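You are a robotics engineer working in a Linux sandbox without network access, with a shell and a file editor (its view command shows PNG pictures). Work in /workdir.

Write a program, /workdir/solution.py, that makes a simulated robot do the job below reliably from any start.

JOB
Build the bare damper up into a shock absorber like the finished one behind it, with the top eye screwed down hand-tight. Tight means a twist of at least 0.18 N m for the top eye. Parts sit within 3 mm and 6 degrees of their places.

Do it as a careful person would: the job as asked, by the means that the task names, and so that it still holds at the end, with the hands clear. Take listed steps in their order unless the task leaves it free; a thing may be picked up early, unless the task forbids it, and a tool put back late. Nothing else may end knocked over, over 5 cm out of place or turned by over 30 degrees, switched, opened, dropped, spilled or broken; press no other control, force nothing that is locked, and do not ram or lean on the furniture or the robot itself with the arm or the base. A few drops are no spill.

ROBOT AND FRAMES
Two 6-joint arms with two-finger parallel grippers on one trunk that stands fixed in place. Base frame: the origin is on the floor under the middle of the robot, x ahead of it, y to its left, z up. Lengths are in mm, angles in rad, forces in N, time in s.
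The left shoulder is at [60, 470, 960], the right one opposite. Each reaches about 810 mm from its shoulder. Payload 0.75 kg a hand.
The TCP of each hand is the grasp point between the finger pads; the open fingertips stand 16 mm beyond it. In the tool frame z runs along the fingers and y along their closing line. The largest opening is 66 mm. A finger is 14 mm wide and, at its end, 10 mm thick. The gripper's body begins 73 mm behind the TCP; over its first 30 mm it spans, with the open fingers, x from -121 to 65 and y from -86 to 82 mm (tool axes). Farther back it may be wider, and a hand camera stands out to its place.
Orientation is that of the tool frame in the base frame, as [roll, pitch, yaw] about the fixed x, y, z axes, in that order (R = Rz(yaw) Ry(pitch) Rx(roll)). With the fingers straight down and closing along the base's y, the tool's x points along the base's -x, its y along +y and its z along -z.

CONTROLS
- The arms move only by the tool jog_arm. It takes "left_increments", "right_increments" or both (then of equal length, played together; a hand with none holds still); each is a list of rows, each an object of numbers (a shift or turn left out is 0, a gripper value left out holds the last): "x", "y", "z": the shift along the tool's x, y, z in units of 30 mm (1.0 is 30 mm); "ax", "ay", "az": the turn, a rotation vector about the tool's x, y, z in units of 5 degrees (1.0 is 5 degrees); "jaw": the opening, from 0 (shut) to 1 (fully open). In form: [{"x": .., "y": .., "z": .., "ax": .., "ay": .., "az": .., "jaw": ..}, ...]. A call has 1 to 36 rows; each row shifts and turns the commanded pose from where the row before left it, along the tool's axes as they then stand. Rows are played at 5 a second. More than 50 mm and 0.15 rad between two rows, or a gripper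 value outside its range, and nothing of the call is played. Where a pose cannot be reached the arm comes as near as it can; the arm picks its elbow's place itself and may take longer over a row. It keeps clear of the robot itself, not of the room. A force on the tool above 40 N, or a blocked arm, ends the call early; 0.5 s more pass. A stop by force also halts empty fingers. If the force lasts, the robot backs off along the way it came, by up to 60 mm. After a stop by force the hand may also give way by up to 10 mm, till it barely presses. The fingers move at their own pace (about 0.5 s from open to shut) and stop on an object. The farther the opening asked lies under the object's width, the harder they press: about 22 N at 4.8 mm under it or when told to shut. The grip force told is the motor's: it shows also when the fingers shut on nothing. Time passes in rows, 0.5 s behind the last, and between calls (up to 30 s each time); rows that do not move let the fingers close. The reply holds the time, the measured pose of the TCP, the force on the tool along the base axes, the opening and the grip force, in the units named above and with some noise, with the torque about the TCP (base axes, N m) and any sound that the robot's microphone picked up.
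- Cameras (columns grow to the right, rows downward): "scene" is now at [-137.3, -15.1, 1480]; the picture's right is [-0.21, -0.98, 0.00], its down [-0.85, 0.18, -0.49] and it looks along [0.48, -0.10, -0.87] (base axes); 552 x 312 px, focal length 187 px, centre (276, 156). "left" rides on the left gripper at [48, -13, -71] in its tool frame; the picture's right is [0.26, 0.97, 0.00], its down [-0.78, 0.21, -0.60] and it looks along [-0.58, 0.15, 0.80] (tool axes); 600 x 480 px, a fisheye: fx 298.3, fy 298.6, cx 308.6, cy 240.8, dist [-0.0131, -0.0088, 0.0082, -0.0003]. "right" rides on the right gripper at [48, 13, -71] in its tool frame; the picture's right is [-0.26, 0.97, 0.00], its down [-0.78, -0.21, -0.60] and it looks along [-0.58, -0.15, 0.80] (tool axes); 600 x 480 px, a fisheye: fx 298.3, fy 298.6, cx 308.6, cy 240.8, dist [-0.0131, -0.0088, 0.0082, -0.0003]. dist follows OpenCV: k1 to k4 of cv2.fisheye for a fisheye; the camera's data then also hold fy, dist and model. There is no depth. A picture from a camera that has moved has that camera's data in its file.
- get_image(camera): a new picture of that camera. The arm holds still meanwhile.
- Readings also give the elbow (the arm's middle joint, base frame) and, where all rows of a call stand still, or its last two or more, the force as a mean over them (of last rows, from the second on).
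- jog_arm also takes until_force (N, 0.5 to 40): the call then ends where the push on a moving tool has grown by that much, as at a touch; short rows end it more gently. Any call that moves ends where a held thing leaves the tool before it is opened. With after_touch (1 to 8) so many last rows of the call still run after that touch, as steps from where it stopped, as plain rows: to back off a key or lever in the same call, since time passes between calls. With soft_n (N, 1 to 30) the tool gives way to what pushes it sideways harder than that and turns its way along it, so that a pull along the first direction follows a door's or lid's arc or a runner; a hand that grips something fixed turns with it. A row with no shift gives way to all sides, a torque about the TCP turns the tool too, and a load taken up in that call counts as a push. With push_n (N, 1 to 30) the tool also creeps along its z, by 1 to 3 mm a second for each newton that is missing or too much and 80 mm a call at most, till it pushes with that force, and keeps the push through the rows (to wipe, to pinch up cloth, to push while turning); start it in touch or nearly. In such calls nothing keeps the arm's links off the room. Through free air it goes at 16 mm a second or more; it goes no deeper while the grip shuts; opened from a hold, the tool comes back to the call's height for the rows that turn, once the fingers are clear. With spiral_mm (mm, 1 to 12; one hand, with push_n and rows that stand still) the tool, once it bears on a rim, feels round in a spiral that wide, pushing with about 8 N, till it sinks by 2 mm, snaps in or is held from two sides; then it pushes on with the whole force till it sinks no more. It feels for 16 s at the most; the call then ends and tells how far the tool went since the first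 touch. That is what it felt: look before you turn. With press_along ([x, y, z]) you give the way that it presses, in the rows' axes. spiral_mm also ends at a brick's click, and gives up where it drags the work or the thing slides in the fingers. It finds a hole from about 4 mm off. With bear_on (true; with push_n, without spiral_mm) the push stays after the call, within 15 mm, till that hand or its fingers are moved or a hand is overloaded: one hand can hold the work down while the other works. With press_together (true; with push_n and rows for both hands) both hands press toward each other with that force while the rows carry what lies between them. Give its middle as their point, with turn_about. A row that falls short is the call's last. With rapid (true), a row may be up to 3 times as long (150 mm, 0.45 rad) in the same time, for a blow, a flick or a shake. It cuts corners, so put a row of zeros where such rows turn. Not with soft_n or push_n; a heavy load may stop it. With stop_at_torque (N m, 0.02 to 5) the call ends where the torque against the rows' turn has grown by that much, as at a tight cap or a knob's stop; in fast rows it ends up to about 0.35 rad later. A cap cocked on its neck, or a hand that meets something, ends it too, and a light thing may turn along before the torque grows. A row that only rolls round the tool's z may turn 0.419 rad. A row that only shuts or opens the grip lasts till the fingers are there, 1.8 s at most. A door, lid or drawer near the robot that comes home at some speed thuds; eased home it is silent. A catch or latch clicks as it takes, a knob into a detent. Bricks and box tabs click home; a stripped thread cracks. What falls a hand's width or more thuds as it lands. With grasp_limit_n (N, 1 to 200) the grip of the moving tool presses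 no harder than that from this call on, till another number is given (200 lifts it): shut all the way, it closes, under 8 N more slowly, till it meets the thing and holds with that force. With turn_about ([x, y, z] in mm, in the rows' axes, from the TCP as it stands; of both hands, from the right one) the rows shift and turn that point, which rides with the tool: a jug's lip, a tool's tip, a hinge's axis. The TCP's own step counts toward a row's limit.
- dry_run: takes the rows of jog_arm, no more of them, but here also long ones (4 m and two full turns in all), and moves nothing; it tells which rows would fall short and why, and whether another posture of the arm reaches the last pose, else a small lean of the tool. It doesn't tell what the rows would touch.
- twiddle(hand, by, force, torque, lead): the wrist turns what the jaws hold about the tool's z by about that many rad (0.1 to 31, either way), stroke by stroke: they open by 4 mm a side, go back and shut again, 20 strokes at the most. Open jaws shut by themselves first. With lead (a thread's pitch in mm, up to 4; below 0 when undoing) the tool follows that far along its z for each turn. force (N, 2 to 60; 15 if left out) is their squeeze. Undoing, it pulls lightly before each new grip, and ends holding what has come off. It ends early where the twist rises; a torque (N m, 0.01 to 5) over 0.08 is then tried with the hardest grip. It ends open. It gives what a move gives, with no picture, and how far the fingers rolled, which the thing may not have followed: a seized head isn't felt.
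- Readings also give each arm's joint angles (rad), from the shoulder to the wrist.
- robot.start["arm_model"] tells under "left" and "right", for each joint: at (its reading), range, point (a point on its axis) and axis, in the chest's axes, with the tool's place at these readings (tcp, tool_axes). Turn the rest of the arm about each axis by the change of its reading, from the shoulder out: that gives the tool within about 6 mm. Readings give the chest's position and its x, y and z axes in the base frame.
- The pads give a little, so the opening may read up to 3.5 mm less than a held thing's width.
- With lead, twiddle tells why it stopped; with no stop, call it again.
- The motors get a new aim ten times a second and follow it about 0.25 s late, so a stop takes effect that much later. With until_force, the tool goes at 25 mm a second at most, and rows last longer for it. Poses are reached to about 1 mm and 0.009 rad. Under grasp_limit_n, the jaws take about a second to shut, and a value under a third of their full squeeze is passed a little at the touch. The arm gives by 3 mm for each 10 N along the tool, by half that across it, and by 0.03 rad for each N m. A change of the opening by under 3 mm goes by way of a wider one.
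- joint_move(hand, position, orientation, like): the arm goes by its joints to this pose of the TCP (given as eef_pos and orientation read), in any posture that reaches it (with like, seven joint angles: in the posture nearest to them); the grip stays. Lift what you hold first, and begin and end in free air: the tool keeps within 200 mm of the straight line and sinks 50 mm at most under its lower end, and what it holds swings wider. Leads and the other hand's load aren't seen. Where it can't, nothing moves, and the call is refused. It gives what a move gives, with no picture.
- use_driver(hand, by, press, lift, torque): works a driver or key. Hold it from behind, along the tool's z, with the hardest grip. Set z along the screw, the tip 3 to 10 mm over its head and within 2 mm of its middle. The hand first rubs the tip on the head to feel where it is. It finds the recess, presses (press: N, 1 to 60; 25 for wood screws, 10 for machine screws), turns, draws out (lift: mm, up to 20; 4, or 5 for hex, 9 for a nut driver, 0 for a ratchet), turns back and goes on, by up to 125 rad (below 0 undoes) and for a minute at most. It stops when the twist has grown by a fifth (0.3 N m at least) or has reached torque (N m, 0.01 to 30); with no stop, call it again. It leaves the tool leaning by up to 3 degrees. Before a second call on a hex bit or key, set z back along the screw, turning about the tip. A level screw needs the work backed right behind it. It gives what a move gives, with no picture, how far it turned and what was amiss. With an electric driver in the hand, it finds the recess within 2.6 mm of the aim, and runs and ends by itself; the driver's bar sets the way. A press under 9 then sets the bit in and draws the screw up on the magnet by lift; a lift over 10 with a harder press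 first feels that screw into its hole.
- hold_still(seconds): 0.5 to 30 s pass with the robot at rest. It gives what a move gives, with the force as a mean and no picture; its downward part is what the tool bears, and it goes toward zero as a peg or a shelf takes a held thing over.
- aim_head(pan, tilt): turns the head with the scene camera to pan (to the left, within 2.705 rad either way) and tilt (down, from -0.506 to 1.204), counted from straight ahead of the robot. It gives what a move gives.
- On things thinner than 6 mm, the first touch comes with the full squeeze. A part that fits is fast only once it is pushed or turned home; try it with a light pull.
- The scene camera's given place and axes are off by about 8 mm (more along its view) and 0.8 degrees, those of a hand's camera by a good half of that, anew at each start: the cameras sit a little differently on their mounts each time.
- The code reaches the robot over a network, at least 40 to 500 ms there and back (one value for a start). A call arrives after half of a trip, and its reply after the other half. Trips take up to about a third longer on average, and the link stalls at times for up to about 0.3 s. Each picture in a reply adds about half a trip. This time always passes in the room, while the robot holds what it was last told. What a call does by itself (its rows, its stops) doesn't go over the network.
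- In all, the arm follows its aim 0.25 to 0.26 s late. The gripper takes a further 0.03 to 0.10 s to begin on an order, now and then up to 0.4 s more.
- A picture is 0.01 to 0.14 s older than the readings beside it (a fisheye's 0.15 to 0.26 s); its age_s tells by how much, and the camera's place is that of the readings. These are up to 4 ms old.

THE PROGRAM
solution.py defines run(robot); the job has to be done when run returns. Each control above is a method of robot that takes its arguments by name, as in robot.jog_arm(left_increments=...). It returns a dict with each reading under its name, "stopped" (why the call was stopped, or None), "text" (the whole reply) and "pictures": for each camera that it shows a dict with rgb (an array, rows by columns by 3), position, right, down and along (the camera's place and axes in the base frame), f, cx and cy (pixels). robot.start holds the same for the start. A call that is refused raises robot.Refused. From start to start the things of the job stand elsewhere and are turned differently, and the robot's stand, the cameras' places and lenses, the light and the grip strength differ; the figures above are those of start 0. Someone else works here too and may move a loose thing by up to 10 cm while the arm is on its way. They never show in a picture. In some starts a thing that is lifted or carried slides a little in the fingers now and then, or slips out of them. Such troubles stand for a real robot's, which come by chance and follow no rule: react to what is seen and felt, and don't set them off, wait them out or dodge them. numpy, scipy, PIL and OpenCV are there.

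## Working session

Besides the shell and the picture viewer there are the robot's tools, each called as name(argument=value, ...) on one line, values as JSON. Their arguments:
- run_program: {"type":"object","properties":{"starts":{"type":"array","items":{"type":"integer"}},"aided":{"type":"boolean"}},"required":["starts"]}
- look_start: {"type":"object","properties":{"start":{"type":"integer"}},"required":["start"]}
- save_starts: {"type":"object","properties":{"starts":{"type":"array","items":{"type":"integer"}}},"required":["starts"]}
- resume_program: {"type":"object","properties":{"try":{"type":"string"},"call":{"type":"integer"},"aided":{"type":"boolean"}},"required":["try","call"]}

Start 0 reads:
clock: 0.0
left_eef_pos: [285.8, 209.7, 1115.0]
left_orientation: [3.127, -0.012, 3.14]
left_contact_force: [0.8, -0.2, -0.3]
left_torque: [0.0, 0.02, -0.03]
left_gripper_width: 66.0
left_gripper_force: 0.1
left_joint angles: [0.855, -0.023, 0.0, 1.415, 0.0, 1.77, 0.853]
left_elbow: [92.4, 430.3, 1261.0]
right_eef_pos: [282.8, -54.3, 1071.3]
right_orientation: [-3.121, -0.012, -3.136]
right_contact_force: [-0.7, -0.1, 0.5]
right_torque: [-0.03, 0.03, -0.03]
right_gripper_width: 66.5
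right_gripper_force: 0.1
right_joint angles: [1.077, 0.45, 0.0, 0.894, 0.002, 1.822, 1.07]
right_elbow: [146.8, -307.9, 1202.8]
chest position: [0.0, -1.0, 959.1]
chest axes: [[1.0, 0.0, 0.0], [0.0, 1.0, 0.0], [0.0, 0.0, 1.0]]
head pan, tilt: [-0.213, 1.054]
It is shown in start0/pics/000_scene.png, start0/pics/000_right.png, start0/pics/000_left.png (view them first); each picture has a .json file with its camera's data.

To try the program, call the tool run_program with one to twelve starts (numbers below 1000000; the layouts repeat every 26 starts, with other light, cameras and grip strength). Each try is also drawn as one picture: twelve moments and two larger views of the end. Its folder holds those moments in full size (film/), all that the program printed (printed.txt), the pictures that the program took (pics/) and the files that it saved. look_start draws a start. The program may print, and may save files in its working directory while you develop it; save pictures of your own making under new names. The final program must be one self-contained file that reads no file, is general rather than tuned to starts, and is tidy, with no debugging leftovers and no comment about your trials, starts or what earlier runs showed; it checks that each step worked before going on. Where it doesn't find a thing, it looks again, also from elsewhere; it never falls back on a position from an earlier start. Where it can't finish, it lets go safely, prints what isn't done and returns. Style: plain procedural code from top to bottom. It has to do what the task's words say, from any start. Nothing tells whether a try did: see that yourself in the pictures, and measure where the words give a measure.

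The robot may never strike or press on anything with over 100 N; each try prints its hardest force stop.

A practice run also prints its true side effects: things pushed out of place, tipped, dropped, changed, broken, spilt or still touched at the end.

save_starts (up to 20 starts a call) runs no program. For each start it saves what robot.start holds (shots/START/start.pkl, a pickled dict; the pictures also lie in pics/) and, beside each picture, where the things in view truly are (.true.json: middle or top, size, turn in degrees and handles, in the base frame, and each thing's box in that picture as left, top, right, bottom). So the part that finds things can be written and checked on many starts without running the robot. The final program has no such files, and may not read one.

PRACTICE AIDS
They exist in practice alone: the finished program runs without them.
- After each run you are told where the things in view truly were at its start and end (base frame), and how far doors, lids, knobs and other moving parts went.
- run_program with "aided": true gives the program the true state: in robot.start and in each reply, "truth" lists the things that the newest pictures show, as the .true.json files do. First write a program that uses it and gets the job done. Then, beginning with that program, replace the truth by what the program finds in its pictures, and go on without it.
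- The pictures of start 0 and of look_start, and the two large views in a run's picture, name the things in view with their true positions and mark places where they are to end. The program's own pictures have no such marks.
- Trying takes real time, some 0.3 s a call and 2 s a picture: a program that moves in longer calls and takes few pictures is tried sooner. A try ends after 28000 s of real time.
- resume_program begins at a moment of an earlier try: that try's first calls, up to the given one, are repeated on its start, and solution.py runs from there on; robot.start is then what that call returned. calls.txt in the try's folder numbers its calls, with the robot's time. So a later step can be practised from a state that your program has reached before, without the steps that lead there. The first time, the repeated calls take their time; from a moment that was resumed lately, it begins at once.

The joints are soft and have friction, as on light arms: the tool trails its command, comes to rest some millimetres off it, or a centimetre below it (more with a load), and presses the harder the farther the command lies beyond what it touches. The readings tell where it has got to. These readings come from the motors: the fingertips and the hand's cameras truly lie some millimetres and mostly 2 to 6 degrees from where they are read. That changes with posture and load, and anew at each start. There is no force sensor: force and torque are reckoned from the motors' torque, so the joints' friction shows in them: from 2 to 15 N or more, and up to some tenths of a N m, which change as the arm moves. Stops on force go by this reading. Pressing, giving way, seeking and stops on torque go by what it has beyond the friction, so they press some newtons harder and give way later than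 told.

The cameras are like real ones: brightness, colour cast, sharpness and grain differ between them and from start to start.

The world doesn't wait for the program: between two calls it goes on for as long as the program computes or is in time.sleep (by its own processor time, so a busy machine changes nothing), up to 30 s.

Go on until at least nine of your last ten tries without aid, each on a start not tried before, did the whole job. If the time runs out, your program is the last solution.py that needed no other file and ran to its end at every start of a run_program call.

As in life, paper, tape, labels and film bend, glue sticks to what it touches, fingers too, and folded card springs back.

```bash
cd /workdir; ls -laR . | head -50; nproc; free -g; python3 -c "import cv2, scipy, numpy; print(cv2.__version__, scipy.__version__, numpy.__version__)"; pip list 2>/dev/null
```

```text
.:
total 16
drwxr-xr-x  4 agent agent 4096 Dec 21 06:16 .
drwxr-xr-x 22 root  root  4096 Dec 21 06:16 ..
drwxr-xr-x  2 agent agent 4096 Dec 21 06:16 pics
drwxr-xr-x  3 agent agent 4096 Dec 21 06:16 start0

./pics:
total 8
drwxr-xr-x 2 agent agent 4096 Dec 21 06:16 .
drwxr-xr-x 4 agent agent 4096 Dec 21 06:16 ..

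./start0:
total 12
drwxr-xr-x 3 agent agent 4096 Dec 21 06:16 .
drwxr-xr-x 4 agent agent 4096 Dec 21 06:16 ..
drwxr-xr-x 2 agent agent 4096 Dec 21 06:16 pics

./start0/pics:
total 964
drwxr-xr-x 2 agent agent   4096 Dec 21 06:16 .
drwxr-xr-x 3 agent agent   4096 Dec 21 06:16 ..
-rw-r--r-- 1 agent agent    274 Jan  1  1970 000_left.json
-rw-r--r-- 1 agent agent 346248 Jan  1  1970 000_left.png
-rw-r--r-- 1 agent agent    276 Jan  1  1970 000_right.json
-rw-r--r-- 1 agent agent 384361 Jan  1  1970 000_right.png
-rw-r--r-- 1 agent agent    195 Jan  1  1970 000_scene.json
-rw-r--r-- 1 agent agent 231822 Jan  1  1970 000_scene.png
2
               total        used        free      shared  buff/cache   available
Mem:               3           0           3           0           0           3
Swap:              0           0           0
4.12.0 1.16.1 2.3.5
```

View /workdir/start0/pics/000_scene.png

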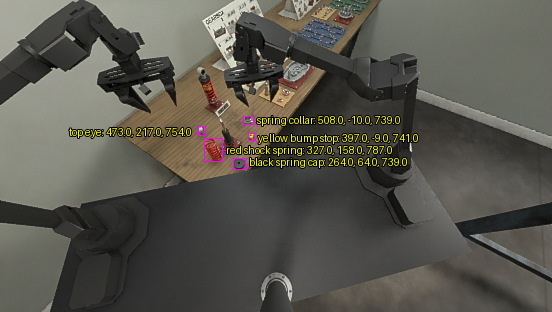

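View /workdir/start0/pics/000_right.png

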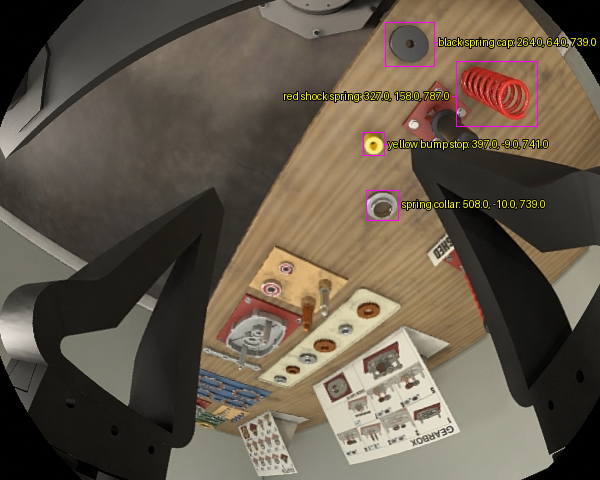

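View /workdir/start0/pics/000_left.png

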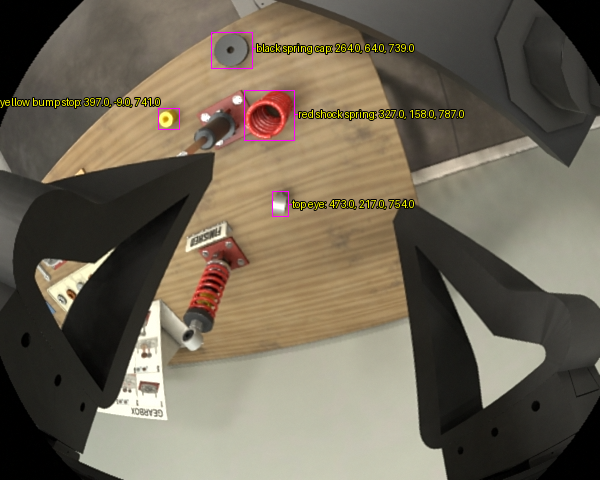

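save_starts(starts=[0,1,2,3,4,5,6,7,8,9,10,11,12])

```text
shots/0: start.pkl, pics/000_scene.true.json, pics/000_right.true.json, pics/000_left.true.json
shots/1: start.pkl, pics/000_scene.true.json, pics/000_right.true.json, pics/000_left.true.json
shots/2: start.pkl, pics/000_scene.true.json, pics/000_right.true.json, pics/000_left.true.json
shots/3: start.pkl, pics/000_scene.true.json, pics/000_right.true.json, pics/000_left.true.json
shots/4: start.pkl, pics/000_scene.true.json, pics/000_right.true.json, pics/000_left.true.json
shots/5: start.pkl, pics/000_scene.true.json, pics/000_right.true.json, pics/000_left.true.json
shots/6: start.pkl, pics/000_scene.true.json, pics/000_right.true.json, pics/000_left.true.json
shots/7: start.pkl, pics/000_scene.true.json, pics/000_right.true.json, pics/000_left.true.json
shots/8: start.pkl, pics/000_scene.true.json, pics/000_right.true.json, pics/000_left.true.json
shots/9: start.pkl, pics/000_scene.true.json, pics/000_right.true.json, pics/000_left.true.json
shots/10: start.pkl, pics/000_scene.true.json, pics/000_right.true.json, pics/000_left.true.json
shots/11: start.pkl, pics/000_scene.true.json, pics/000_right.true.json, pics/000_left.true.json
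shots/12: start.pkl, pics/000_scene.true.json, pics/000_right.true.json, pics/000_left.true.json
```

```bash
cd /workdir; cat start0/pics/*.json; ls -R shots | head -30
```

```text
{"position": [237.8, 197.2, 1186.0], "right": [-0.2539, 0.9671, 0.0191], "down": [0.7824, 0.1938, 0.5918], "along": [0.5686, 0.1652, -0.8059], "f": 298.3, "cx": 308.6, "cy": 240.8, "fy": 298.6, "dist": [-0.0131, -0.0088, 0.0082, -0.0003], "model": "fisheye", "age_s": 0.201}{"position": [236.0, -40.4, 1144.3], "right": [0.2491, 0.9682, -0.0224], "down": [0.7845, -0.1881, 0.5909], "along": [0.5679, -0.1649, -0.8064], "f": 298.3, "cx": 308.6, "cy": 240.8, "fy": 298.6, "dist": [-0.0131, -0.0088, 0.0082, -0.0003], "model": "fisheye", "age_s": 0.227}{"position": [-137.3, -15.1, 1480.0], "right": [-0.2119, -0.9773, 0.0], "down": [-0.85, 0.1843, -0.4935], "along": [0.4823, -0.1046, -0.8697], "f": 187.3, "cx": 276.0, "cy": 156.0, "age_s": 0.11}shots:
0
1
10
11
12
2
3
4
5
6
7
8
9

shots/0:
pics
start.pkl

shots/0/pics:
000_left.json
000_left.png
000_left.true.json
000_right.json
000_right.png
000_right.true.json
000_scene.json
000_scene.png
000_scene.true.json
```

save_starts(starts=[13,14,15,16,17,18,19,20,21,22,23,24,25])

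```text
shots/13: start.pkl, pics/000_scene.true.json, pics/000_right.true.json, pics/000_left.true.json
shots/14: start.pkl, pics/000_scene.true.json, pics/000_right.true.json, pics/000_left.true.json
shots/15: start.pkl, pics/000_scene.true.json, pics/000_right.true.json, pics/000_left.true.json
shots/16: start.pkl, pics/000_scene.true.json, pics/000_right.true.json, pics/000_left.true.json
shots/17: start.pkl, pics/000_scene.true.json, pics/000_right.true.json, pics/000_left.true.json
shots/18: start.pkl, pics/000_scene.true.json, pics/000_right.true.json, pics/000_left.true.json
shots/19: start.pkl, pics/000_scene.true.json, pics/000_right.true.json, pics/000_left.true.json
shots/20: start.pkl, pics/000_scene.true.json, pics/000_right.true.json, pics/000_left.true.json
shots/21: start.pkl, pics/000_scene.true.json, pics/000_right.true.json, pics/000_left.true.json
shots/22: start.pkl, pics/000_scene.true.json, pics/000_right.true.json, pics/000_left.true.json
shots/23: start.pkl, pics/000_scene.true.json, pics/000_right.true.json, pics/000_left.true.json
shots/24: start.pkl, pics/000_scene.true.json, pics/000_right.true.json, pics/000_left.true.json
shots/25: start.pkl, pics/000_scene.true.json, pics/000_right.true.json, pics/000_left.true.json
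```

```bash
cd /workdir; cat shots/0/pics/*.true.json; python3 -c "
import pickle
s=pickle.load(open('shots/0/start.pkl','rb'))
for k,v in s.items():
    if k=='pictures':
        for c,p in v.items():
            print(c,{a:(b.shape if a=='rgb' else b) for a,b in p.items()})
    else: print(k,repr(v))
"
```

```text
{"time_s": 0.0, "things": [{"name": "spring collar", "centre": [508.0, -10.0, 739.0], "size": [51.0, 51.0, 18.0], "yaw": -177.0, "tilt": 0, "foot_top_z": [730.0, 748.0]}, {"name": "yellow bump stop", "centre": [397.0, -9.0, 741.0], "size": [26.0, 26.0, 22.0], "yaw": 54.0, "tilt": 0, "foot_top_z": [730.0, 752.0], "box": [158, 108, 179, 129]}, {"name": "red shock spring", "centre": [327.0, 158.0, 787.0], "size": [49.0, 49.0, 115.0], "yaw": -143.0, "tilt": 0, "foot_top_z": [730.0, 845.0], "box": [244, 90, 294, 140]}, {"name": "black spring cap", "centre": [264.0, 64.0, 739.0], "size": [51.0, 51.0, 18.0], "yaw": -39.0, "tilt": 0, "foot_top_z": [730.0, 748.0], "box": [211, 32, 252, 68]}, {"name": "top eye", "centre": [473.0, 217.0, 754.0], "size": [31.0, 22.0, 48.0], "yaw": -169.0, "tilt": 0, "foot_top_z": [730.0, 777.0], "box": [272, 191, 288, 216]}]}{"time_s": 0.0, "things": [{"name": "spring collar", "centre": [508.0, -10.0, 739.0], "size": [51.0, 51.0, 18.0], "yaw": -177.0, "tilt": 0, "foot_top_z": [730.0, 748.0], "box": [366, 190, 398, 220]}, {"name": "yellow bump stop", "centre": [397.0, -9.0, 741.0], "size": [26.0, 26.0, 22.0], "yaw": 54.0, "tilt": 0, "foot_top_z": [730.0, 752.0], "box": [363, 132, 384, 155]}, {"name": "red shock spring", "centre": [327.0, 158.0, 787.0], "size": [49.0, 49.0, 115.0], "yaw": -143.0, "tilt": 0, "foot_top_z": [730.0, 845.0], "box": [456, 61, 537, 126]}, {"name": "black spring cap", "centre": [264.0, 64.0, 739.0], "size": [51.0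, 51.0, 18.0], "yaw": -39.0, "tilt": 0, "foot_top_z": [730.0, 748.0], "box": [385, 22, 434, 66]}, {"name": "top eye", "centre": [473.0, 217.0, 754.0], "size": [31.0, 22.0, 48.0], "yaw": -169.0, "tilt": 0, "foot_top_z": [730.0, 777.0]}]}{"time_s": 0.0, "things": [{"name": "spring collar", "centre": [508.0, -10.0, 739.0], "size": [51.0, 51.0, 18.0], "yaw": -177.0, "tilt": 0, "foot_top_z": [730.0, 748.0], "box": [243, 116, 253, 124]}, {"name": "yellow bump stop", "centre": [397.0, -9.0, 741.0], "size": [26.0, 26.0, 22.0], "yaw": 54.0, "tilt": 0, "foot_top_z": [730.0, 752.0], "box": [248, 133, 254, 140]}, {"name": "red shock spring", "centre": [327.0, 158.0, 787.0], "size": [49.0, 49.0, 115.0], "yaw": -143.0, "tilt": 0, "foot_top_z": [730.0, 845.0], "box": [204, 138, 222, 161]}, {"name": "black spring cap", "centre": [264.0, 64.0, 739.0], "size": [51.0, 51.0, 18.0], "yaw": -39.0, "tilt": 0, "foot_top_z": [730.0, 748.0], "box": [233, 158, 245, 169]}, {"name": "top eye", "centre": [473.0, 217.0, 754.0], "size": [31.0, 22.0, 48.0], "yaw": -169.0, "tilt": 0, "foot_top_z": [730.0, 777.0], "box": [198, 126, 205, 135]}]}stopped None
text 'clock: 0.0\nleft_eef_pos: [285.8, 209.7, 1115.0]\nleft_orientation: [3.127, -0.012, 3.14]\nleft_contact_force: [0.8, -0.2, -0.3]\nleft_torque: [0.0, 0.02, -0.03]\nleft_gripper_width: 66.0\nleft_gripper_force: 0.1\nleft_joint angles: [0.855, -0.023, 0.0, 1.415, 0.0, 1.77, 0.853]\nleft_elbow: [92.4, 430.3, 1261.0]\nright_eef_pos: [282.8, -54.3, 1071.3]\nright_orientation: [-3.121, -0.012, -3.136]\nright_contact_force: [-0.7, -0.1, 0.5]\nright_torque: [-0.03, 0.03, -0.03]\nright_gripper_width: 66.5\nright_gripper_force: 0.1\nright_joint angles: [1.077, 0.45, 0.0, 0.894, 0.002, 1.822, 1.07]\nright_elbow: [146.8, -307.9, 1202.8]\nchest position: [0.0,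 -1.0, 959.1]\nchest axes: [[1.0, 0.0, 0.0], [0.0, 1.0, 0.0], [0.0, 0.0, 1.0]]\nhead pan, tilt: [-0.213, 1.054]'
clock 0.0
left_eef_pos [285.8, 209.7, 1115.0]
left_orientation [3.127, -0.012, 3.14]
left_contact_force [0.8, -0.2, -0.3]
left_torque [0.0, 0.02, -0.03]
left_gripper_width 66.0
left_gripper_force 0.1
left_joint angles [0.855, -0.023, 0.0, 1.415, 0.0, 1.77, 0.853]
left_elbow [92.4, 430.3, 1261.0]
right_eef_pos [282.8, -54.3, 1071.3]
right_orientation [-3.121, -0.012, -3.136]
right_contact_force [-0.7, -0.1, 0.5]
right_torque [-0.03, 0.03, -0.03]
right_gripper_width 66.5
right_gripper_force 0.1
right_joint angles [1.077, 0.45, 0.0, 0.894, 0.002, 1.822, 1.07]
right_elbow [146.8, -307.9, 1202.8]
chest position [0.0, -1.0, 959.1]
chest axes [[1.0, 0.0, 0.0], [0.0, 1.0, 0.0], [0.0, 0.0, 1.0]]
head pan, tilt [-0.213, 1.054]
scene {'position': array([-137.3,  -15.1, 1480. ]), 'right': array([-0.2119, -0.9773,  0.    ]), 'down': array([-0.85  ,  0.1843, -0.4935]), 'along': array([ 0.4823, -0.1046, -0.8697]), 'f': 187.3, 'cx': 276.0, 'cy': 156.0, 'age_s': 0.11, 'rgb': (312, 552, 3)}
right {'position': array([ 236. ,  -40.4, 1144.3]), 'right': array([ 0.2491,  0.9682, -0.0224]), 'down': array([ 0.7845, -0.1881,  0.5909]), 'along': array([ 0.5679, -0.1649, -0.8064]), 'f': 298.3, 'cx': 308.6, 'cy': 240.8, 'fy': 298.6, 'dist': array([-0.0131, -0.0088,  0.0082, -0.0003]), 'model': 'fisheye', 'age_s': 0.227, 'rgb': (480, 600, 3)}
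left {'position': array([ 237.8,  197.2, 1186. ]), 'right': array([-0.2539,  0.9671,  0.0191]), 'down': array([0.7824, 0.1938, 0.5918]), 'along': array([ 0.5686,  0.1652, -0.8059]), 'f': 298.3, 'cx': 308.6, 'cy': 240.8, 'fy': 298.6, 'dist': array([-0.0131, -0.0088,  0.0082, -0.0003]), 'model': 'fisheye', 'age_s': 0.201, 'rgb': (480, 600, 3)}
```

```bash
cd /workdir; python3 -c "
import pickle, json
import numpy as np
for i in range(26):
    s=pickle.load(open(f'shots/{i}/start.pkl','rb'))
    t=json.load(open(f'shots/{i}/pics/000_scene.true.json'))['things']
    print(i, s['left_eef_pos'], s['right_eef_pos'], s['head pan, tilt'], s['chest position'])
    print('    ', [(x['name'].split()[-1], [int(a) for a in x['centre']], int(x['yaw']), x['tilt']) for x in t])
print(s.keys())
"
python3 -c "
from PIL import Image
ims=[Image.open(f'/workdir/shots/{i}/pics/000_scene.png') for i in range(26)]
W=Image.new('RGB',(552*3,312*4))
for i in range(12): W.paste(ims[i],(552*(i%3),312*(i//3)))
W.save('/tmp/m1.png')
ims=[Image.open(f'/workdir/shots/{i}/pics/000_{c}.png') for i in range(1,4) for c in ('left','right')]
W=Image.new('RGB',(600*2,480*3))
for i in range(6): W.paste(ims[i],(600*(i%2),480*(i//2)))
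W.save('/tmp/m2.png')
"
```

```text
0 [285.8, 209.7, 1115.0] [282.8, -54.3, 1071.3] [-0.213, 1.054] [0.0, -1.0, 959.1]
     [('collar', [508, -10, 739], -177, 0), ('stop', [397, -9, 741], 54, 0), ('spring', [327, 158, 787], -143, 0), ('cap', [264, 64, 739], -39, 0), ('eye', [473, 217, 754], -169, 0)]
1 [280.0, 72.9, 1108.8] [267.3, -110.8, 1074.5] [-0.382, 0.911] [0.1, -0.1, 960.5]
     [('collar', [306, 112, 739], 62, 0), ('stop', [525, -44, 741], 157, 0), ('spring', [531, 98, 787], 46, 0), ('cap', [402, -145, 739], -100, 0), ('eye', [309, -126, 754], -118, 0)]
2 [299.6, 188.2, 1114.8] [283.5, -49.7, 1072.4] [0.197, 0.963] [0.1, -0.4, 960.5]
     [('collar', [258, 138, 739], 12, 0), ('stop', [433, 4, 741], -76, 0), ('spring', [304, 241, 787], -1, 0), ('cap', [369, -73, 739], -111, 0), ('eye', [351, 165, 754], -53, 0), ('shaft', [370, -315, 777], 90, 0), ('bearing', [285, -315, 742], 90, 0)]
3 [289.3, 18.5, 1072.4] [273.8, -226.2, 1154.7] [-0.211, 1.059] [0.1, 0.6, 960.2]
     [('collar', [477, -39, 739], 61, 0), ('stop', [478, -204, 741], 121, 0), ('spring', [433, -123, 787], -105, 0), ('cap', [249, -245, 739], 164, 0), ('eye', [345, 47, 754], -55, 0)]
4 [395.5, 471.8, 1111.8] [304.9, -286.6, 1118.8] [-0.311, 0.918] [0.6, -0.5, 961.3]
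     [('collar', [329, -221, 739], 90, 0), ('stop', [443, -299, 741], -118, 0), ('spring', [401, -220, 787], -159, 0), ('cap', [491, -160, 739], 4, 0), ('eye', [299, 32, 754], 118, 0), ('shaft', [420, -465, 777], 90, 0), ('bearing', [335, -465, 742], 90, 0), ('shaft', [420, -529, 777], 90, 0), ('block', [375, -497, 742], -90, 0), ('bearing', [335, -529, 744], 90, 0)]
5 [284.5, 212.2, 1155.0] [280.7, -66.1, 1095.2] [0.316, 1.044] [-0.3, -0.4, 959.3]
     [('collar', [374, 224, 739], 176, 0), ('stop', [454, 75, 741], 125, 0), ('spring', [422, -107, 787], -147, 0), ('cap', [290, -42, 739], -32, 0), ('eye', [490, 189, 754], -83, 0), ('shaft', [370, -315, 777], 90, 0), ('bearing', [285, -315, 742], 90, 0)]
6 [269.1, 110.3, 1073.3] [349.0, -230.4, 1073.7] [-0.033, 0.827] [0.6, 0.5, 960.2]
     [('collar', [383, 45, 739], 56, 0), ('stop', [567, -71, 741], -123, 0), ('spring', [469, 48, 787], -41, 0), ('cap', [412, -204, 739], 170, 0), ('eye', [347, -31, 754], -102, 0), ('shaft', [470, -415, 777], 90, 0), ('bearing', [385, -415, 742], 90, 0), ('shaft', [470, -479, 777], 90, 0), ('block', [425, -447, 742], -90, 0), ('bearing', [385, -479, 744], 90, 0)]
7 [285.0, 53.5, 1072.5] [300.6, -291.3, 1163.7] [-0.262, 0.918] [0.1, 0.2, 960.5]
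     [('collar', [415, -23, 739], -84, 0), ('stop', [509, -17, 741], 31, 0), ('spring', [331, -225, 787], -141, 0), ('cap', [328, -334, 739], 22, 0), ('eye', [414, 50, 754], -130, 0), ('shaft', [370, -465, 777], 90, 0)]
8 [260.9, 127.5, 1108.7] [264.4, -121.3, 1074.4] [0.358, 0.881] [0.2, 0.1, 959.1]
     [('collar', [421, -83, 739], 145, 0), ('stop', [360, 71, 741], 0, 0), ('spring', [435, 95, 787], -55, 0), ('cap', [287, -174, 739], -135, 0), ('eye', [353, 135, 754], -24, 0), ('shaft', [370, -415, 777], 90, 0), ('bearing', [285, -415, 742], 90, 0)]
9 [287.1, 24.7, 1071.2] [317.6, -337.4, 1097.7] [-0.145, 1.042] [-0.0, -0.5, 959.5]
     [('collar', [379, -39, 739], 10, 0), ('stop', [315, -272, 741], -69, 0), ('spring', [462, -178, 787], 8, 0), ('cap', [402, -275, 739], -138, 0), ('eye', [573, -146, 754], -19, 0), ('shaft', [420, -515, 777], 90, 0), ('bearing', [335, -515, 742], 90, 0), ('shaft', [420, -579, 777], 90, 0), ('block', [375, -547, 742], -90, 0), ('bearing', [335, -579, 744], 90, 0)]
10 [268.5, 108.0, 1073.8] [315.4, -156.7, 1073.9] [-0.204, 0.838] [-0.1, -1.3, 960.6]
     [('collar', [596, 116, 739], 11, 0), ('stop', [494, -172, 741], -109, 0), ('spring', [472, 72, 787], -57, 0), ('cap', [316, 64, 739], -138, 0), ('eye', [332, -72, 754], -108, 0), ('shaft', [420, -365, 777], 90, 0), ('bearing', [335, -365, 742], 90, 0), ('shaft', [420, -429, 777], 90, 0), ('block', [375, -397, 742], -90, 0), ('bearing', [335, -429, 744], 90, 0)]
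11 [352.4, 224.6, 1074.4] [280.6, -67.7, 1072.7] [-0.379, 0.897] [0.1, 0.4, 960.3]
     [('collar', [553, 200, 739], -33, 0), ('stop', [468, 138, 741], -141, 0), ('spring', [388, -92, 787], -132, 0), ('cap', [469, 13, 739], -10, 0), ('eye', [335, -4, 754], 178, 0), ('shaft', [420, -265, 777], 90, 0), ('bearing', [335, -265, 742], 90, 0), ('block', [375, -297, 742], -90, 0), ('shaft', [420, -329, 777], 90, 0), ('bearing', [335, -329, 744], 90, 0)]
12 [396.1, 471.9, 1133.6] [359.1, -364.8, 1140.0] [-0.147, 0.838] [0.2, 0.5, 960.0]
     [('collar', [558, -139, 739], 63, 0), ('stop', [431, -298, 741], 6, 0), ('spring', [560, 40, 787], -116, 0), ('cap', [355, -379, 739], -55, 0), ('eye', [341, -166, 754], 6, 0), ('shaft', [470, -515, 777], 90, 0), ('bearing', [385, -515, 742], 90, 0), ('shaft', [470, -579, 777], 90, 0), ('block', [425, -547, 742], -90, 0)]
13 [346.0, 235.9, 1073.9] [285.9, -31.2, 1072.7] [0.248, 0.897] [0.9, -1.2, 961.0]
     [('collar', [303, 128, 739], 25, 0), ('stop', [246, 62, 741], -54, 0), ('spring', [478, 170, 787], 155, 0), ('cap', [349, 203, 739], -97, 0), ('eye', [455, -71, 754], 56, 0)]
14 [280.0, 74.6, 1072.5] [299.8, -188.0, 1114.9] [0.398, 0.935] [-0.8, -0.2, 960.8]
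     [('collar', [493, -60, 739], -154, 0), ('stop', [556, 10, 741], 42, 0), ('spring', [476, 44, 787], -171, 0), ('cap', [322, 72, 739], -45, 0), ('eye', [283, -175, 754], 168, 0), ('shaft', [370, -415, 777], 90, 0), ('bearing', [285, -415, 742], 90, 0)]
15 [287.6, 34.7, 1072.7] [314.0, -278.9, 1157.0] [-0.054, 0.927] [0.1, -0.6, 959.5]
     [('collar', [305, -294, 739], 165, 0), ('stop', [248, -83, 741], -81, 0), ('spring', [433, 26, 787], -113, 0), ('cap', [434, -248, 739], 79, 0), ('eye', [446, -106, 754], -130, 0), ('shaft', [370, -465, 777], 90, 0)]
16 [284.9, 48.3, 1073.1] [336.7, -247.7, 1095.2] [-0.164, 0.864] [-1.1, -0.0, 960.5]
     [('collar', [408, -259, 739], -21, 0), ('stop', [442, -92, 741], 54, 0), ('spring', [406, -31, 787], -85, 0), ('cap', [512, -190, 739], -133, 0), ('eye', [600, -97, 754], 124, 0)]
17 [286.9, 41.6, 1072.0] [374.8, -275.9, 1075.3] [-0.251, 0.942] [-0.2, 0.6, 959.9]
     [('collar', [255, -108, 739], 40, 0), ('stop', [298, 35, 741], 72, 0), ('spring', [415, -10, 787], -86, 0), ('cap', [348, -210, 739], 152, 0), ('eye', [451, -129, 754], 145, 0), ('shaft', [370, -465, 777], 90, 0), ('bearing', [285, -465, 742], 90, 0), ('shaft', [370, -529, 777], 90, 0), ('block', [325, -497, 742], -90, 0), ('gear', [495, -485, 740], -120, 0), ('bearing', [285, -529, 744], 90, 0)]
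18 [310.5, 172.2, 1075.6] [270.1, -100.9, 1074.0] [-0.204, 1.045] [-0.1, -0.4, 959.8]
     [('collar', [352, -26, 739], 88, 0), ('stop', [287, -193, 741], -117, 0), ('spring', [456, 60, 787], -169, 0), ('cap', [252, -89, 739], 30, 0), ('eye', [329, 236, 754], -137, 0), ('shaft', [370, -315, 777], 90, 0), ('bearing', [285, -315, 742], 90, 0), ('shaft', [370, -379, 777], 90, 0), ('block', [325, -347, 742], -90, 0), ('bearing', [285, -379, 744], 90, 0)]
19 [300.4, 190.1, 1124.2] [272.3, -96.9, 1073.4] [0.098, 0.894] [-0.6, -0.7, 959.1]
     [('collar', [362, 194, 739], 138, 0), ('stop', [410, -3, 741], -71, 0), ('spring', [309, -8, 787], 48, 0), ('cap', [400, -144, 739], -8, 0), ('eye', [476, 89, 754], -40, 0), ('shaft', [420, -265, 777], 90, 0), ('bearing', [335, -265, 742], 90, 0), ('shaft', [420, -329, 777], 90, 0), ('block', [375, -297, 742], -90, 0), ('bearing', [335, -329, 744], 90, 0)]
20 [282.4, 64.3, 1073.1] [261.8, -121.1, 1109.2] [-0.274, 0.935] [0.1, 1.1, 960.0]
     [('collar', [254, -1, 739], 8, 0), ('stop', [238, -95, 741], -58, 0), ('spring', [488, -141, 787], -161, 0), ('cap', [534, 53, 739], 114, 0), ('eye', [364, 32, 754], -105, 0)]
21 [279.0, 79.3, 1100.1] [350.9, -226.8, 1073.9] [0.119, 1.051] [-0.6, -0.1, 960.0]
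     [('collar', [353, 41, 739], 175, 0), ('stop', [364, -184, 741], -158, 0), ('spring', [505, 23, 787], -150, 0), ('cap', [359, -253, 739], 38, 0), ('eye', [441, 50, 754], -80, 0), ('shaft', [470, -465, 777], 90, 0), ('bearing', [385, -465, 742], 90, 0), ('block', [425, -497, 742], -90, 0), ('shaft', [470, -529, 777], 90, 0), ('bearing', [385, -529, 744], 90, 0)]
22 [287.5, 31.2, 1072.8] [317.1, -273.1, 1098.5] [-0.236, 0.883] [0.4, 0.1, 959.7]
     [('collar', [279, -17, 739], 75, 0), ('stop', [469, -65, 741], 135, 0), ('spring', [402, -7, 787], -93, 0), ('cap', [316, -319, 739], -176, 0), ('eye', [498, 34, 754], 100, 0), ('shaft', [370, -515, 777], 90, 0), ('bearing', [285, -515, 742], 90, 0), ('shaft', [370, -579, 777], 90, 0)]
23 [289.7, 15.6, 1072.0] [359.2, -339.4, 1074.0] [-0.428, 0.845] [0.4, -0.5, 960.3]
     [('collar', [299, -243, 739], 16, 0), ('stop', [371, -60, 741], 149, 0), ('spring', [316, 26, 787], -73, 0), ('cap', [395, -260, 739], 36, 0), ('eye', [463, -230, 754], -125, 0), ('shaft', [370, -515, 777], 90, 0), ('bearing', [285, -515, 742], 90, 0), ('shaft', [370, -579, 777], 90, 0), ('block', [325, -547, 742], -90, 0), ('gear', [495, -535, 740], -120, 0), ('bearing', [285, -579, 744], 90, 0)]
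24 [393.0, 468.7, 1033.7] [276.0, -315.9, 1162.3] [0.04, 1.08] [-0.7, 0.2, 960.0]
     [('collar', [481, -101, 739], -158, 0), ('stop', [293, -144, 741], 113, 0), ('spring', [306, -208, 787], -86, 0), ('cap', [371, -320, 739], 88, 0), ('eye', [358, 29, 754], -116, 0), ('shaft', [420, -465, 777], 90, 0), ('bearing', [335, -465, 742], 90, 0)]
25 [285.8, 49.9, 1072.6] [370.6, -340.0, 1106.0] [0.148, 0.805] [0.3, 0.1, 960.6]
     [('collar', [349, -223, 739], 43, 0), ('stop', [471, -155, 741], 156, 0), ('spring', [563, -11, 787], -92, 0), ('cap', [481, -259, 739], 104, 0), ('eye', [391, 45, 754], -22, 0), ('shaft', [420, -465, 777], 90, 0), ('shaft', [420, -529, 777], 90, 0), ('bearing', [335, -465, 742], 90, 0), ('block', [375, -497, 742], -90, 0), ('bearing', [335, -529, 744], 90, 0), ('gear', [545, -485, 740], -120, 0)]
dict_keys(['stopped', 'text', 'clock', 'left_eef_pos', 'left_orientation', 'left_contact_force', 'left_torque', 'left_gripper_width', 'left_gripper_force', 'left_joint angles', 'left_elbow', 'right_eef_pos', 'right_orientation', 'right_contact_force', 'right_torque', 'right_gripper_width', 'right_gripper_force', 'right_joint angles', 'right_elbow', 'chest position', 'chest axes', 'head pan, tilt', 'pictures'])
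```

View /tmp/m1.png

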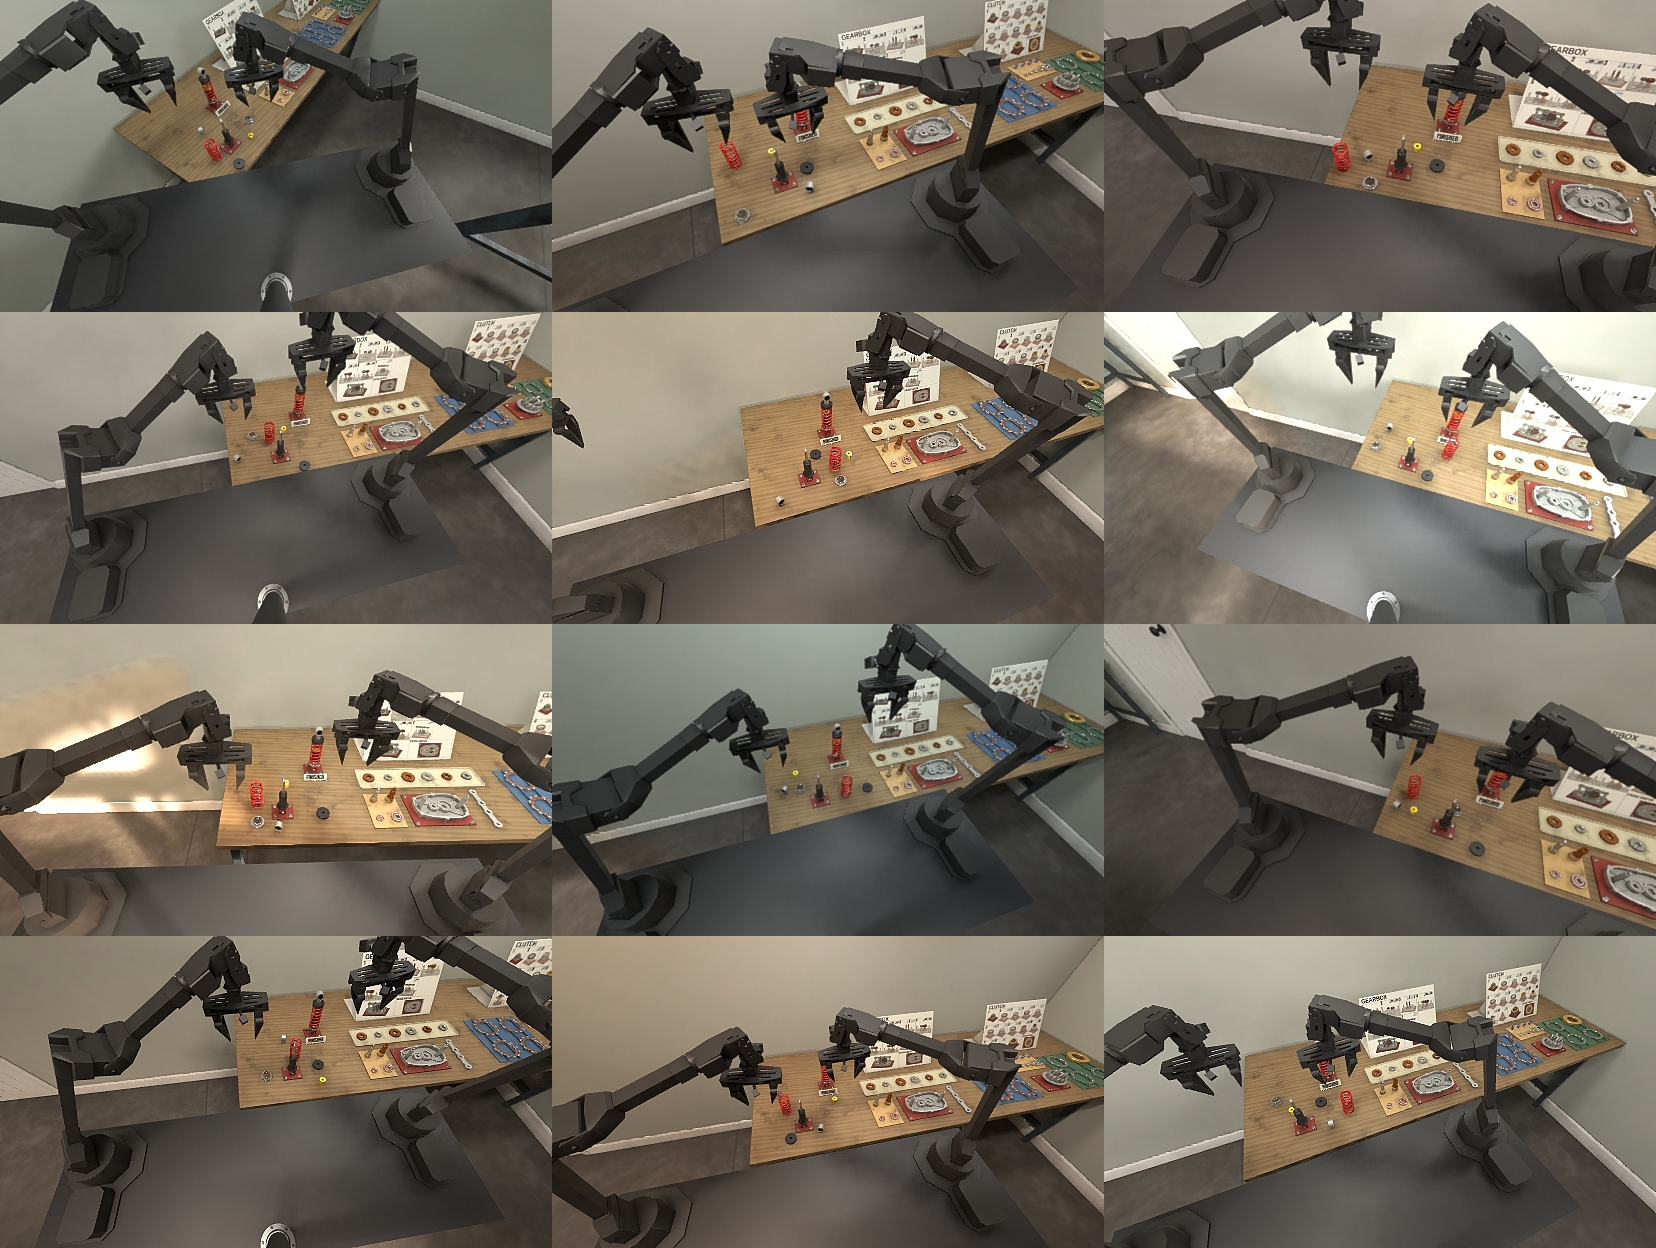

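View /tmp/m2.png

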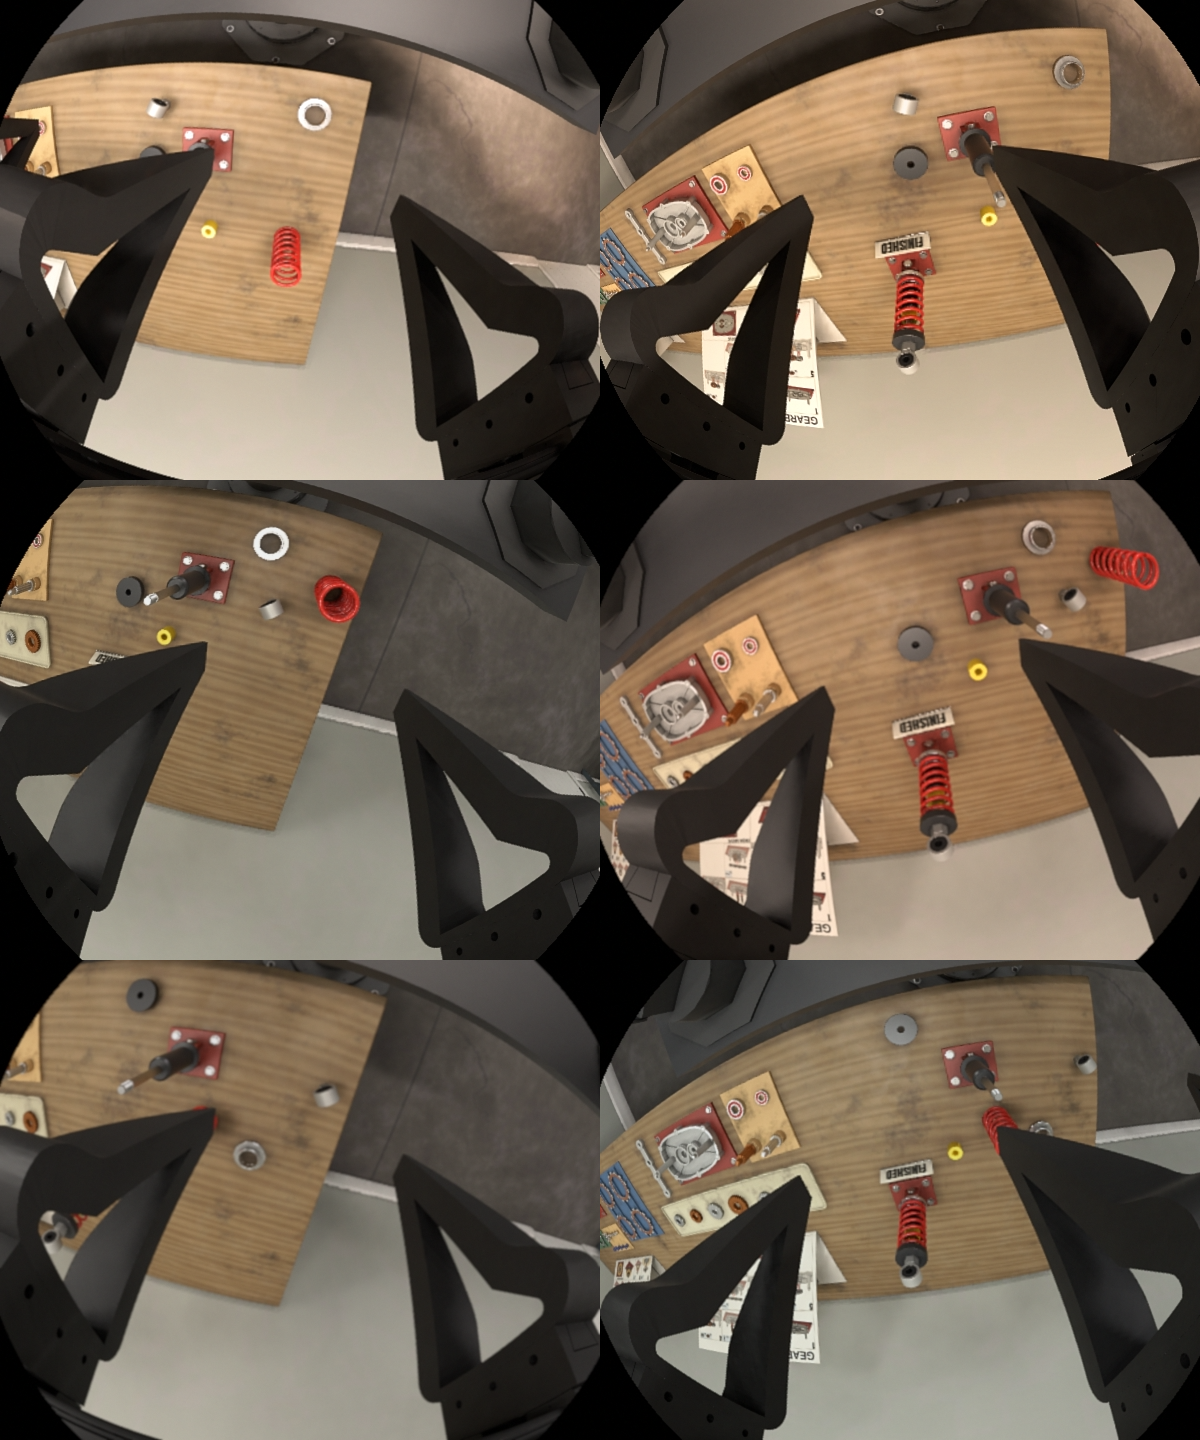

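look_start(start=1)

```text
clock: 0.0
left_eef_pos: [280.0, 72.9, 1108.8]
left_orientation: [3.122, -0.012, 3.137]
left_contact_force: [-0.1, 0.0, 0.2]
left_torque: [0.03, -0.02, -0.02]
left_gripper_width: 65.8
left_gripper_force: 0.1
left_joint angles: [1.063, 0.412, 0.0, 0.829, 0.002, 1.923, 1.059]
left_elbow: [144.5, 316.7, 1209.7]
right_eef_pos: [267.3, -110.8, 1074.5]
right_orientation: [-3.124, -0.01, -3.139]
right_contact_force: [-0.6, -0.9, -0.6]
right_torque: [0.02, 0.01, -0.01]
right_gripper_width: 66.0
right_gripper_force: 0.0
right_joint angles: [1.049, 0.215, 0.0, 1.244, 0.0, 1.703, 1.044]
right_elbow: [118.6, -363.3, 1237.8]
chest position: [0.1, -0.1, 960.5]
chest axes: [[1.0, 0.0, 0.0], [0.0, 1.0, 0.0], [0.0, 0.0, 1.0]]
head pan, tilt: [-0.382, 0.911]
pictures: runs/003_start1/pics/000_scene.png, runs/003_start1/pics/000_right.png, runs/003_start1/pics/000_left.png
```

View /workdir/runs/003_start1/pics/000_right.png

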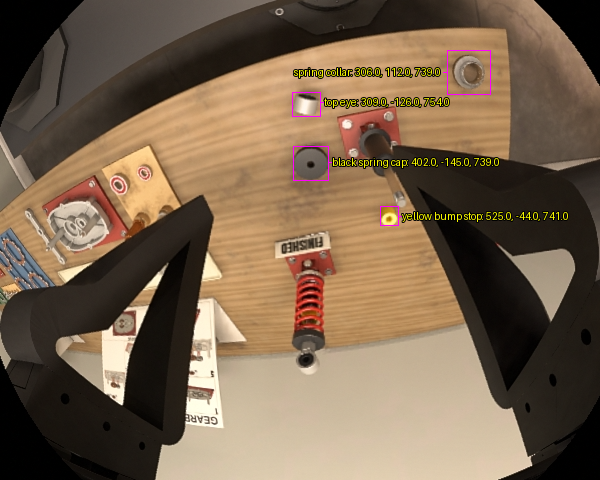

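```bash
cd /workdir; ls -R runs; python3 -c "
from PIL import Image
im=Image.open('shots/1/pics/000_right.png').crop((240,60,500,400)).resize((1040,1360),Image.BICUBIC); im.save('/tmp/a.png')
"
```

```text
runs:
003_start1

runs/003_start1:
pics

runs/003_start1/pics:
000_left.json
000_left.png
000_right.json
000_right.png
000_scene.json
000_scene.png
```

View /tmp/a.png

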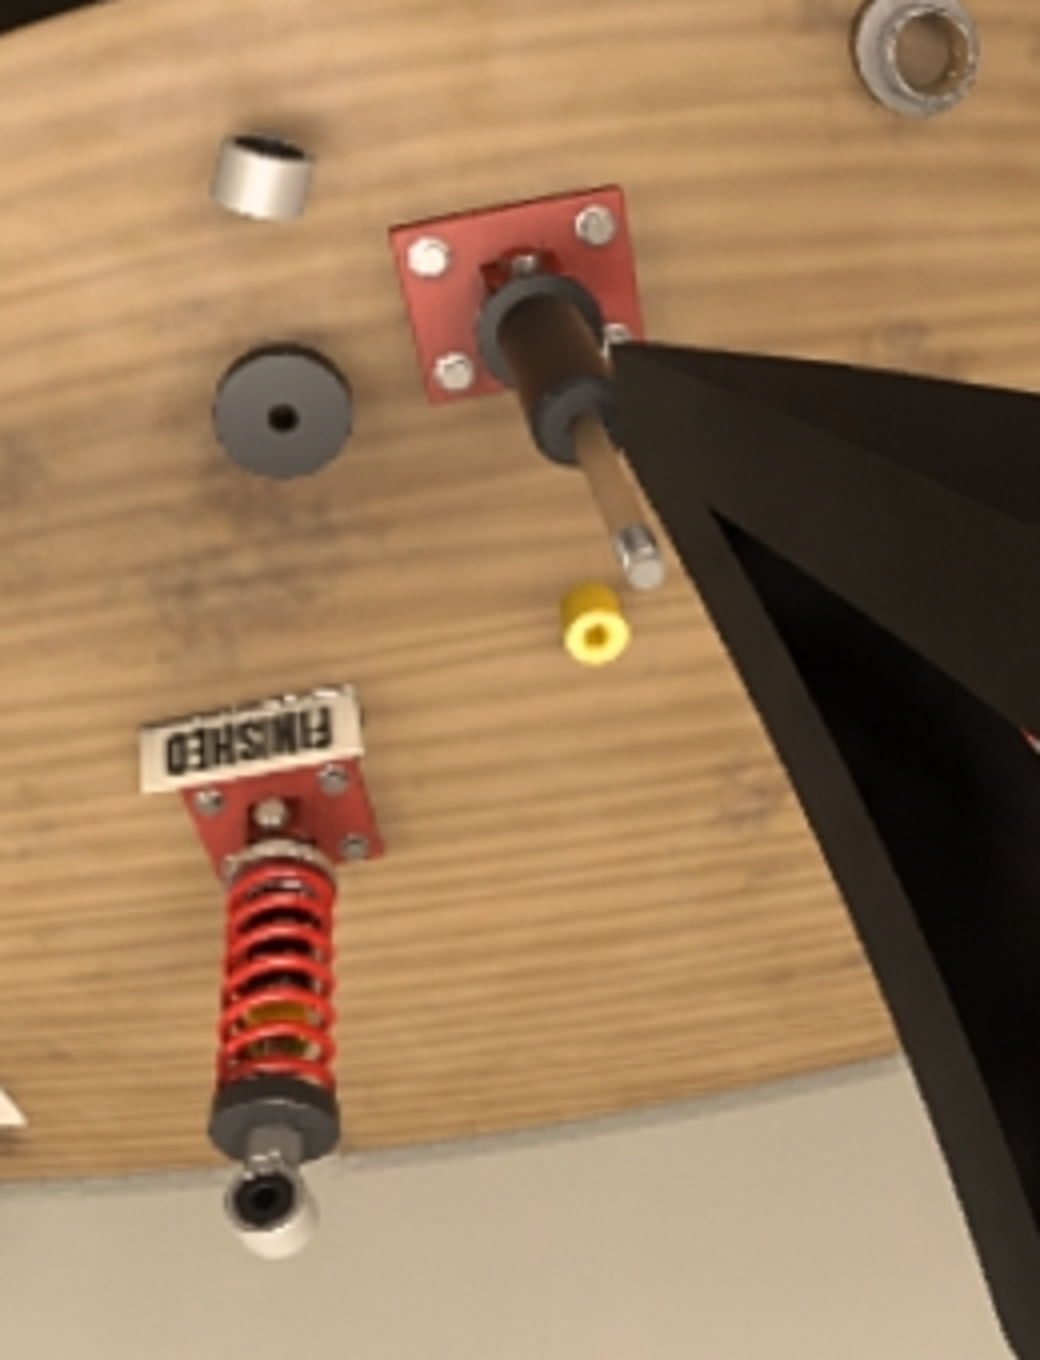

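```bash
cd /workdir; cat > solution.py <<'EOF'
import numpy as np, pickle, time
def run(robot):
    s=robot.start
    print([k for k in s])
    print(s.get('arm_model'))
    print(s.get('truth'))
    print([a for a in dir(robot) if not a.startswith('_')])
    def show(r):
        print(r['clock'], r['right_eef_pos'], r['right_orientation'], r['right_contact_force'], r['right_joint angles'], list(r['pictures']), r['stopped'])
    r=robot.jog_arm(right_increments=[{'z':1.0}])
    print(r['text']); print(list(r))
    show(r)
    for k in range(2):
        r=robot.jog_arm(right_increments=[{'z':0.0}]); show(r)
    for k in range(4):
        r=robot.jog_arm(right_increments=[{'x':-1/30}]); show(r)
    for k in range(4):
        r=robot.jog_arm(right_increments=[{'y':1/30}]); show(r)
    r=robot.jog_arm(right_increments=[{'z':-1.0}]); show(r)
    r=robot.hold_still(seconds=1); show(r); print(r['text'])
    r=robot.get_image(camera='right'); print(r['text']); print(list(r))
    r=robot.dry_run(right_increments=[{'x':-20.0}]); print(r)
    r=robot.aim_head(pan=0.0,tilt=0.95); print(r['text'], list(r['pictures']))
EOF
```

```text
(no output)
```

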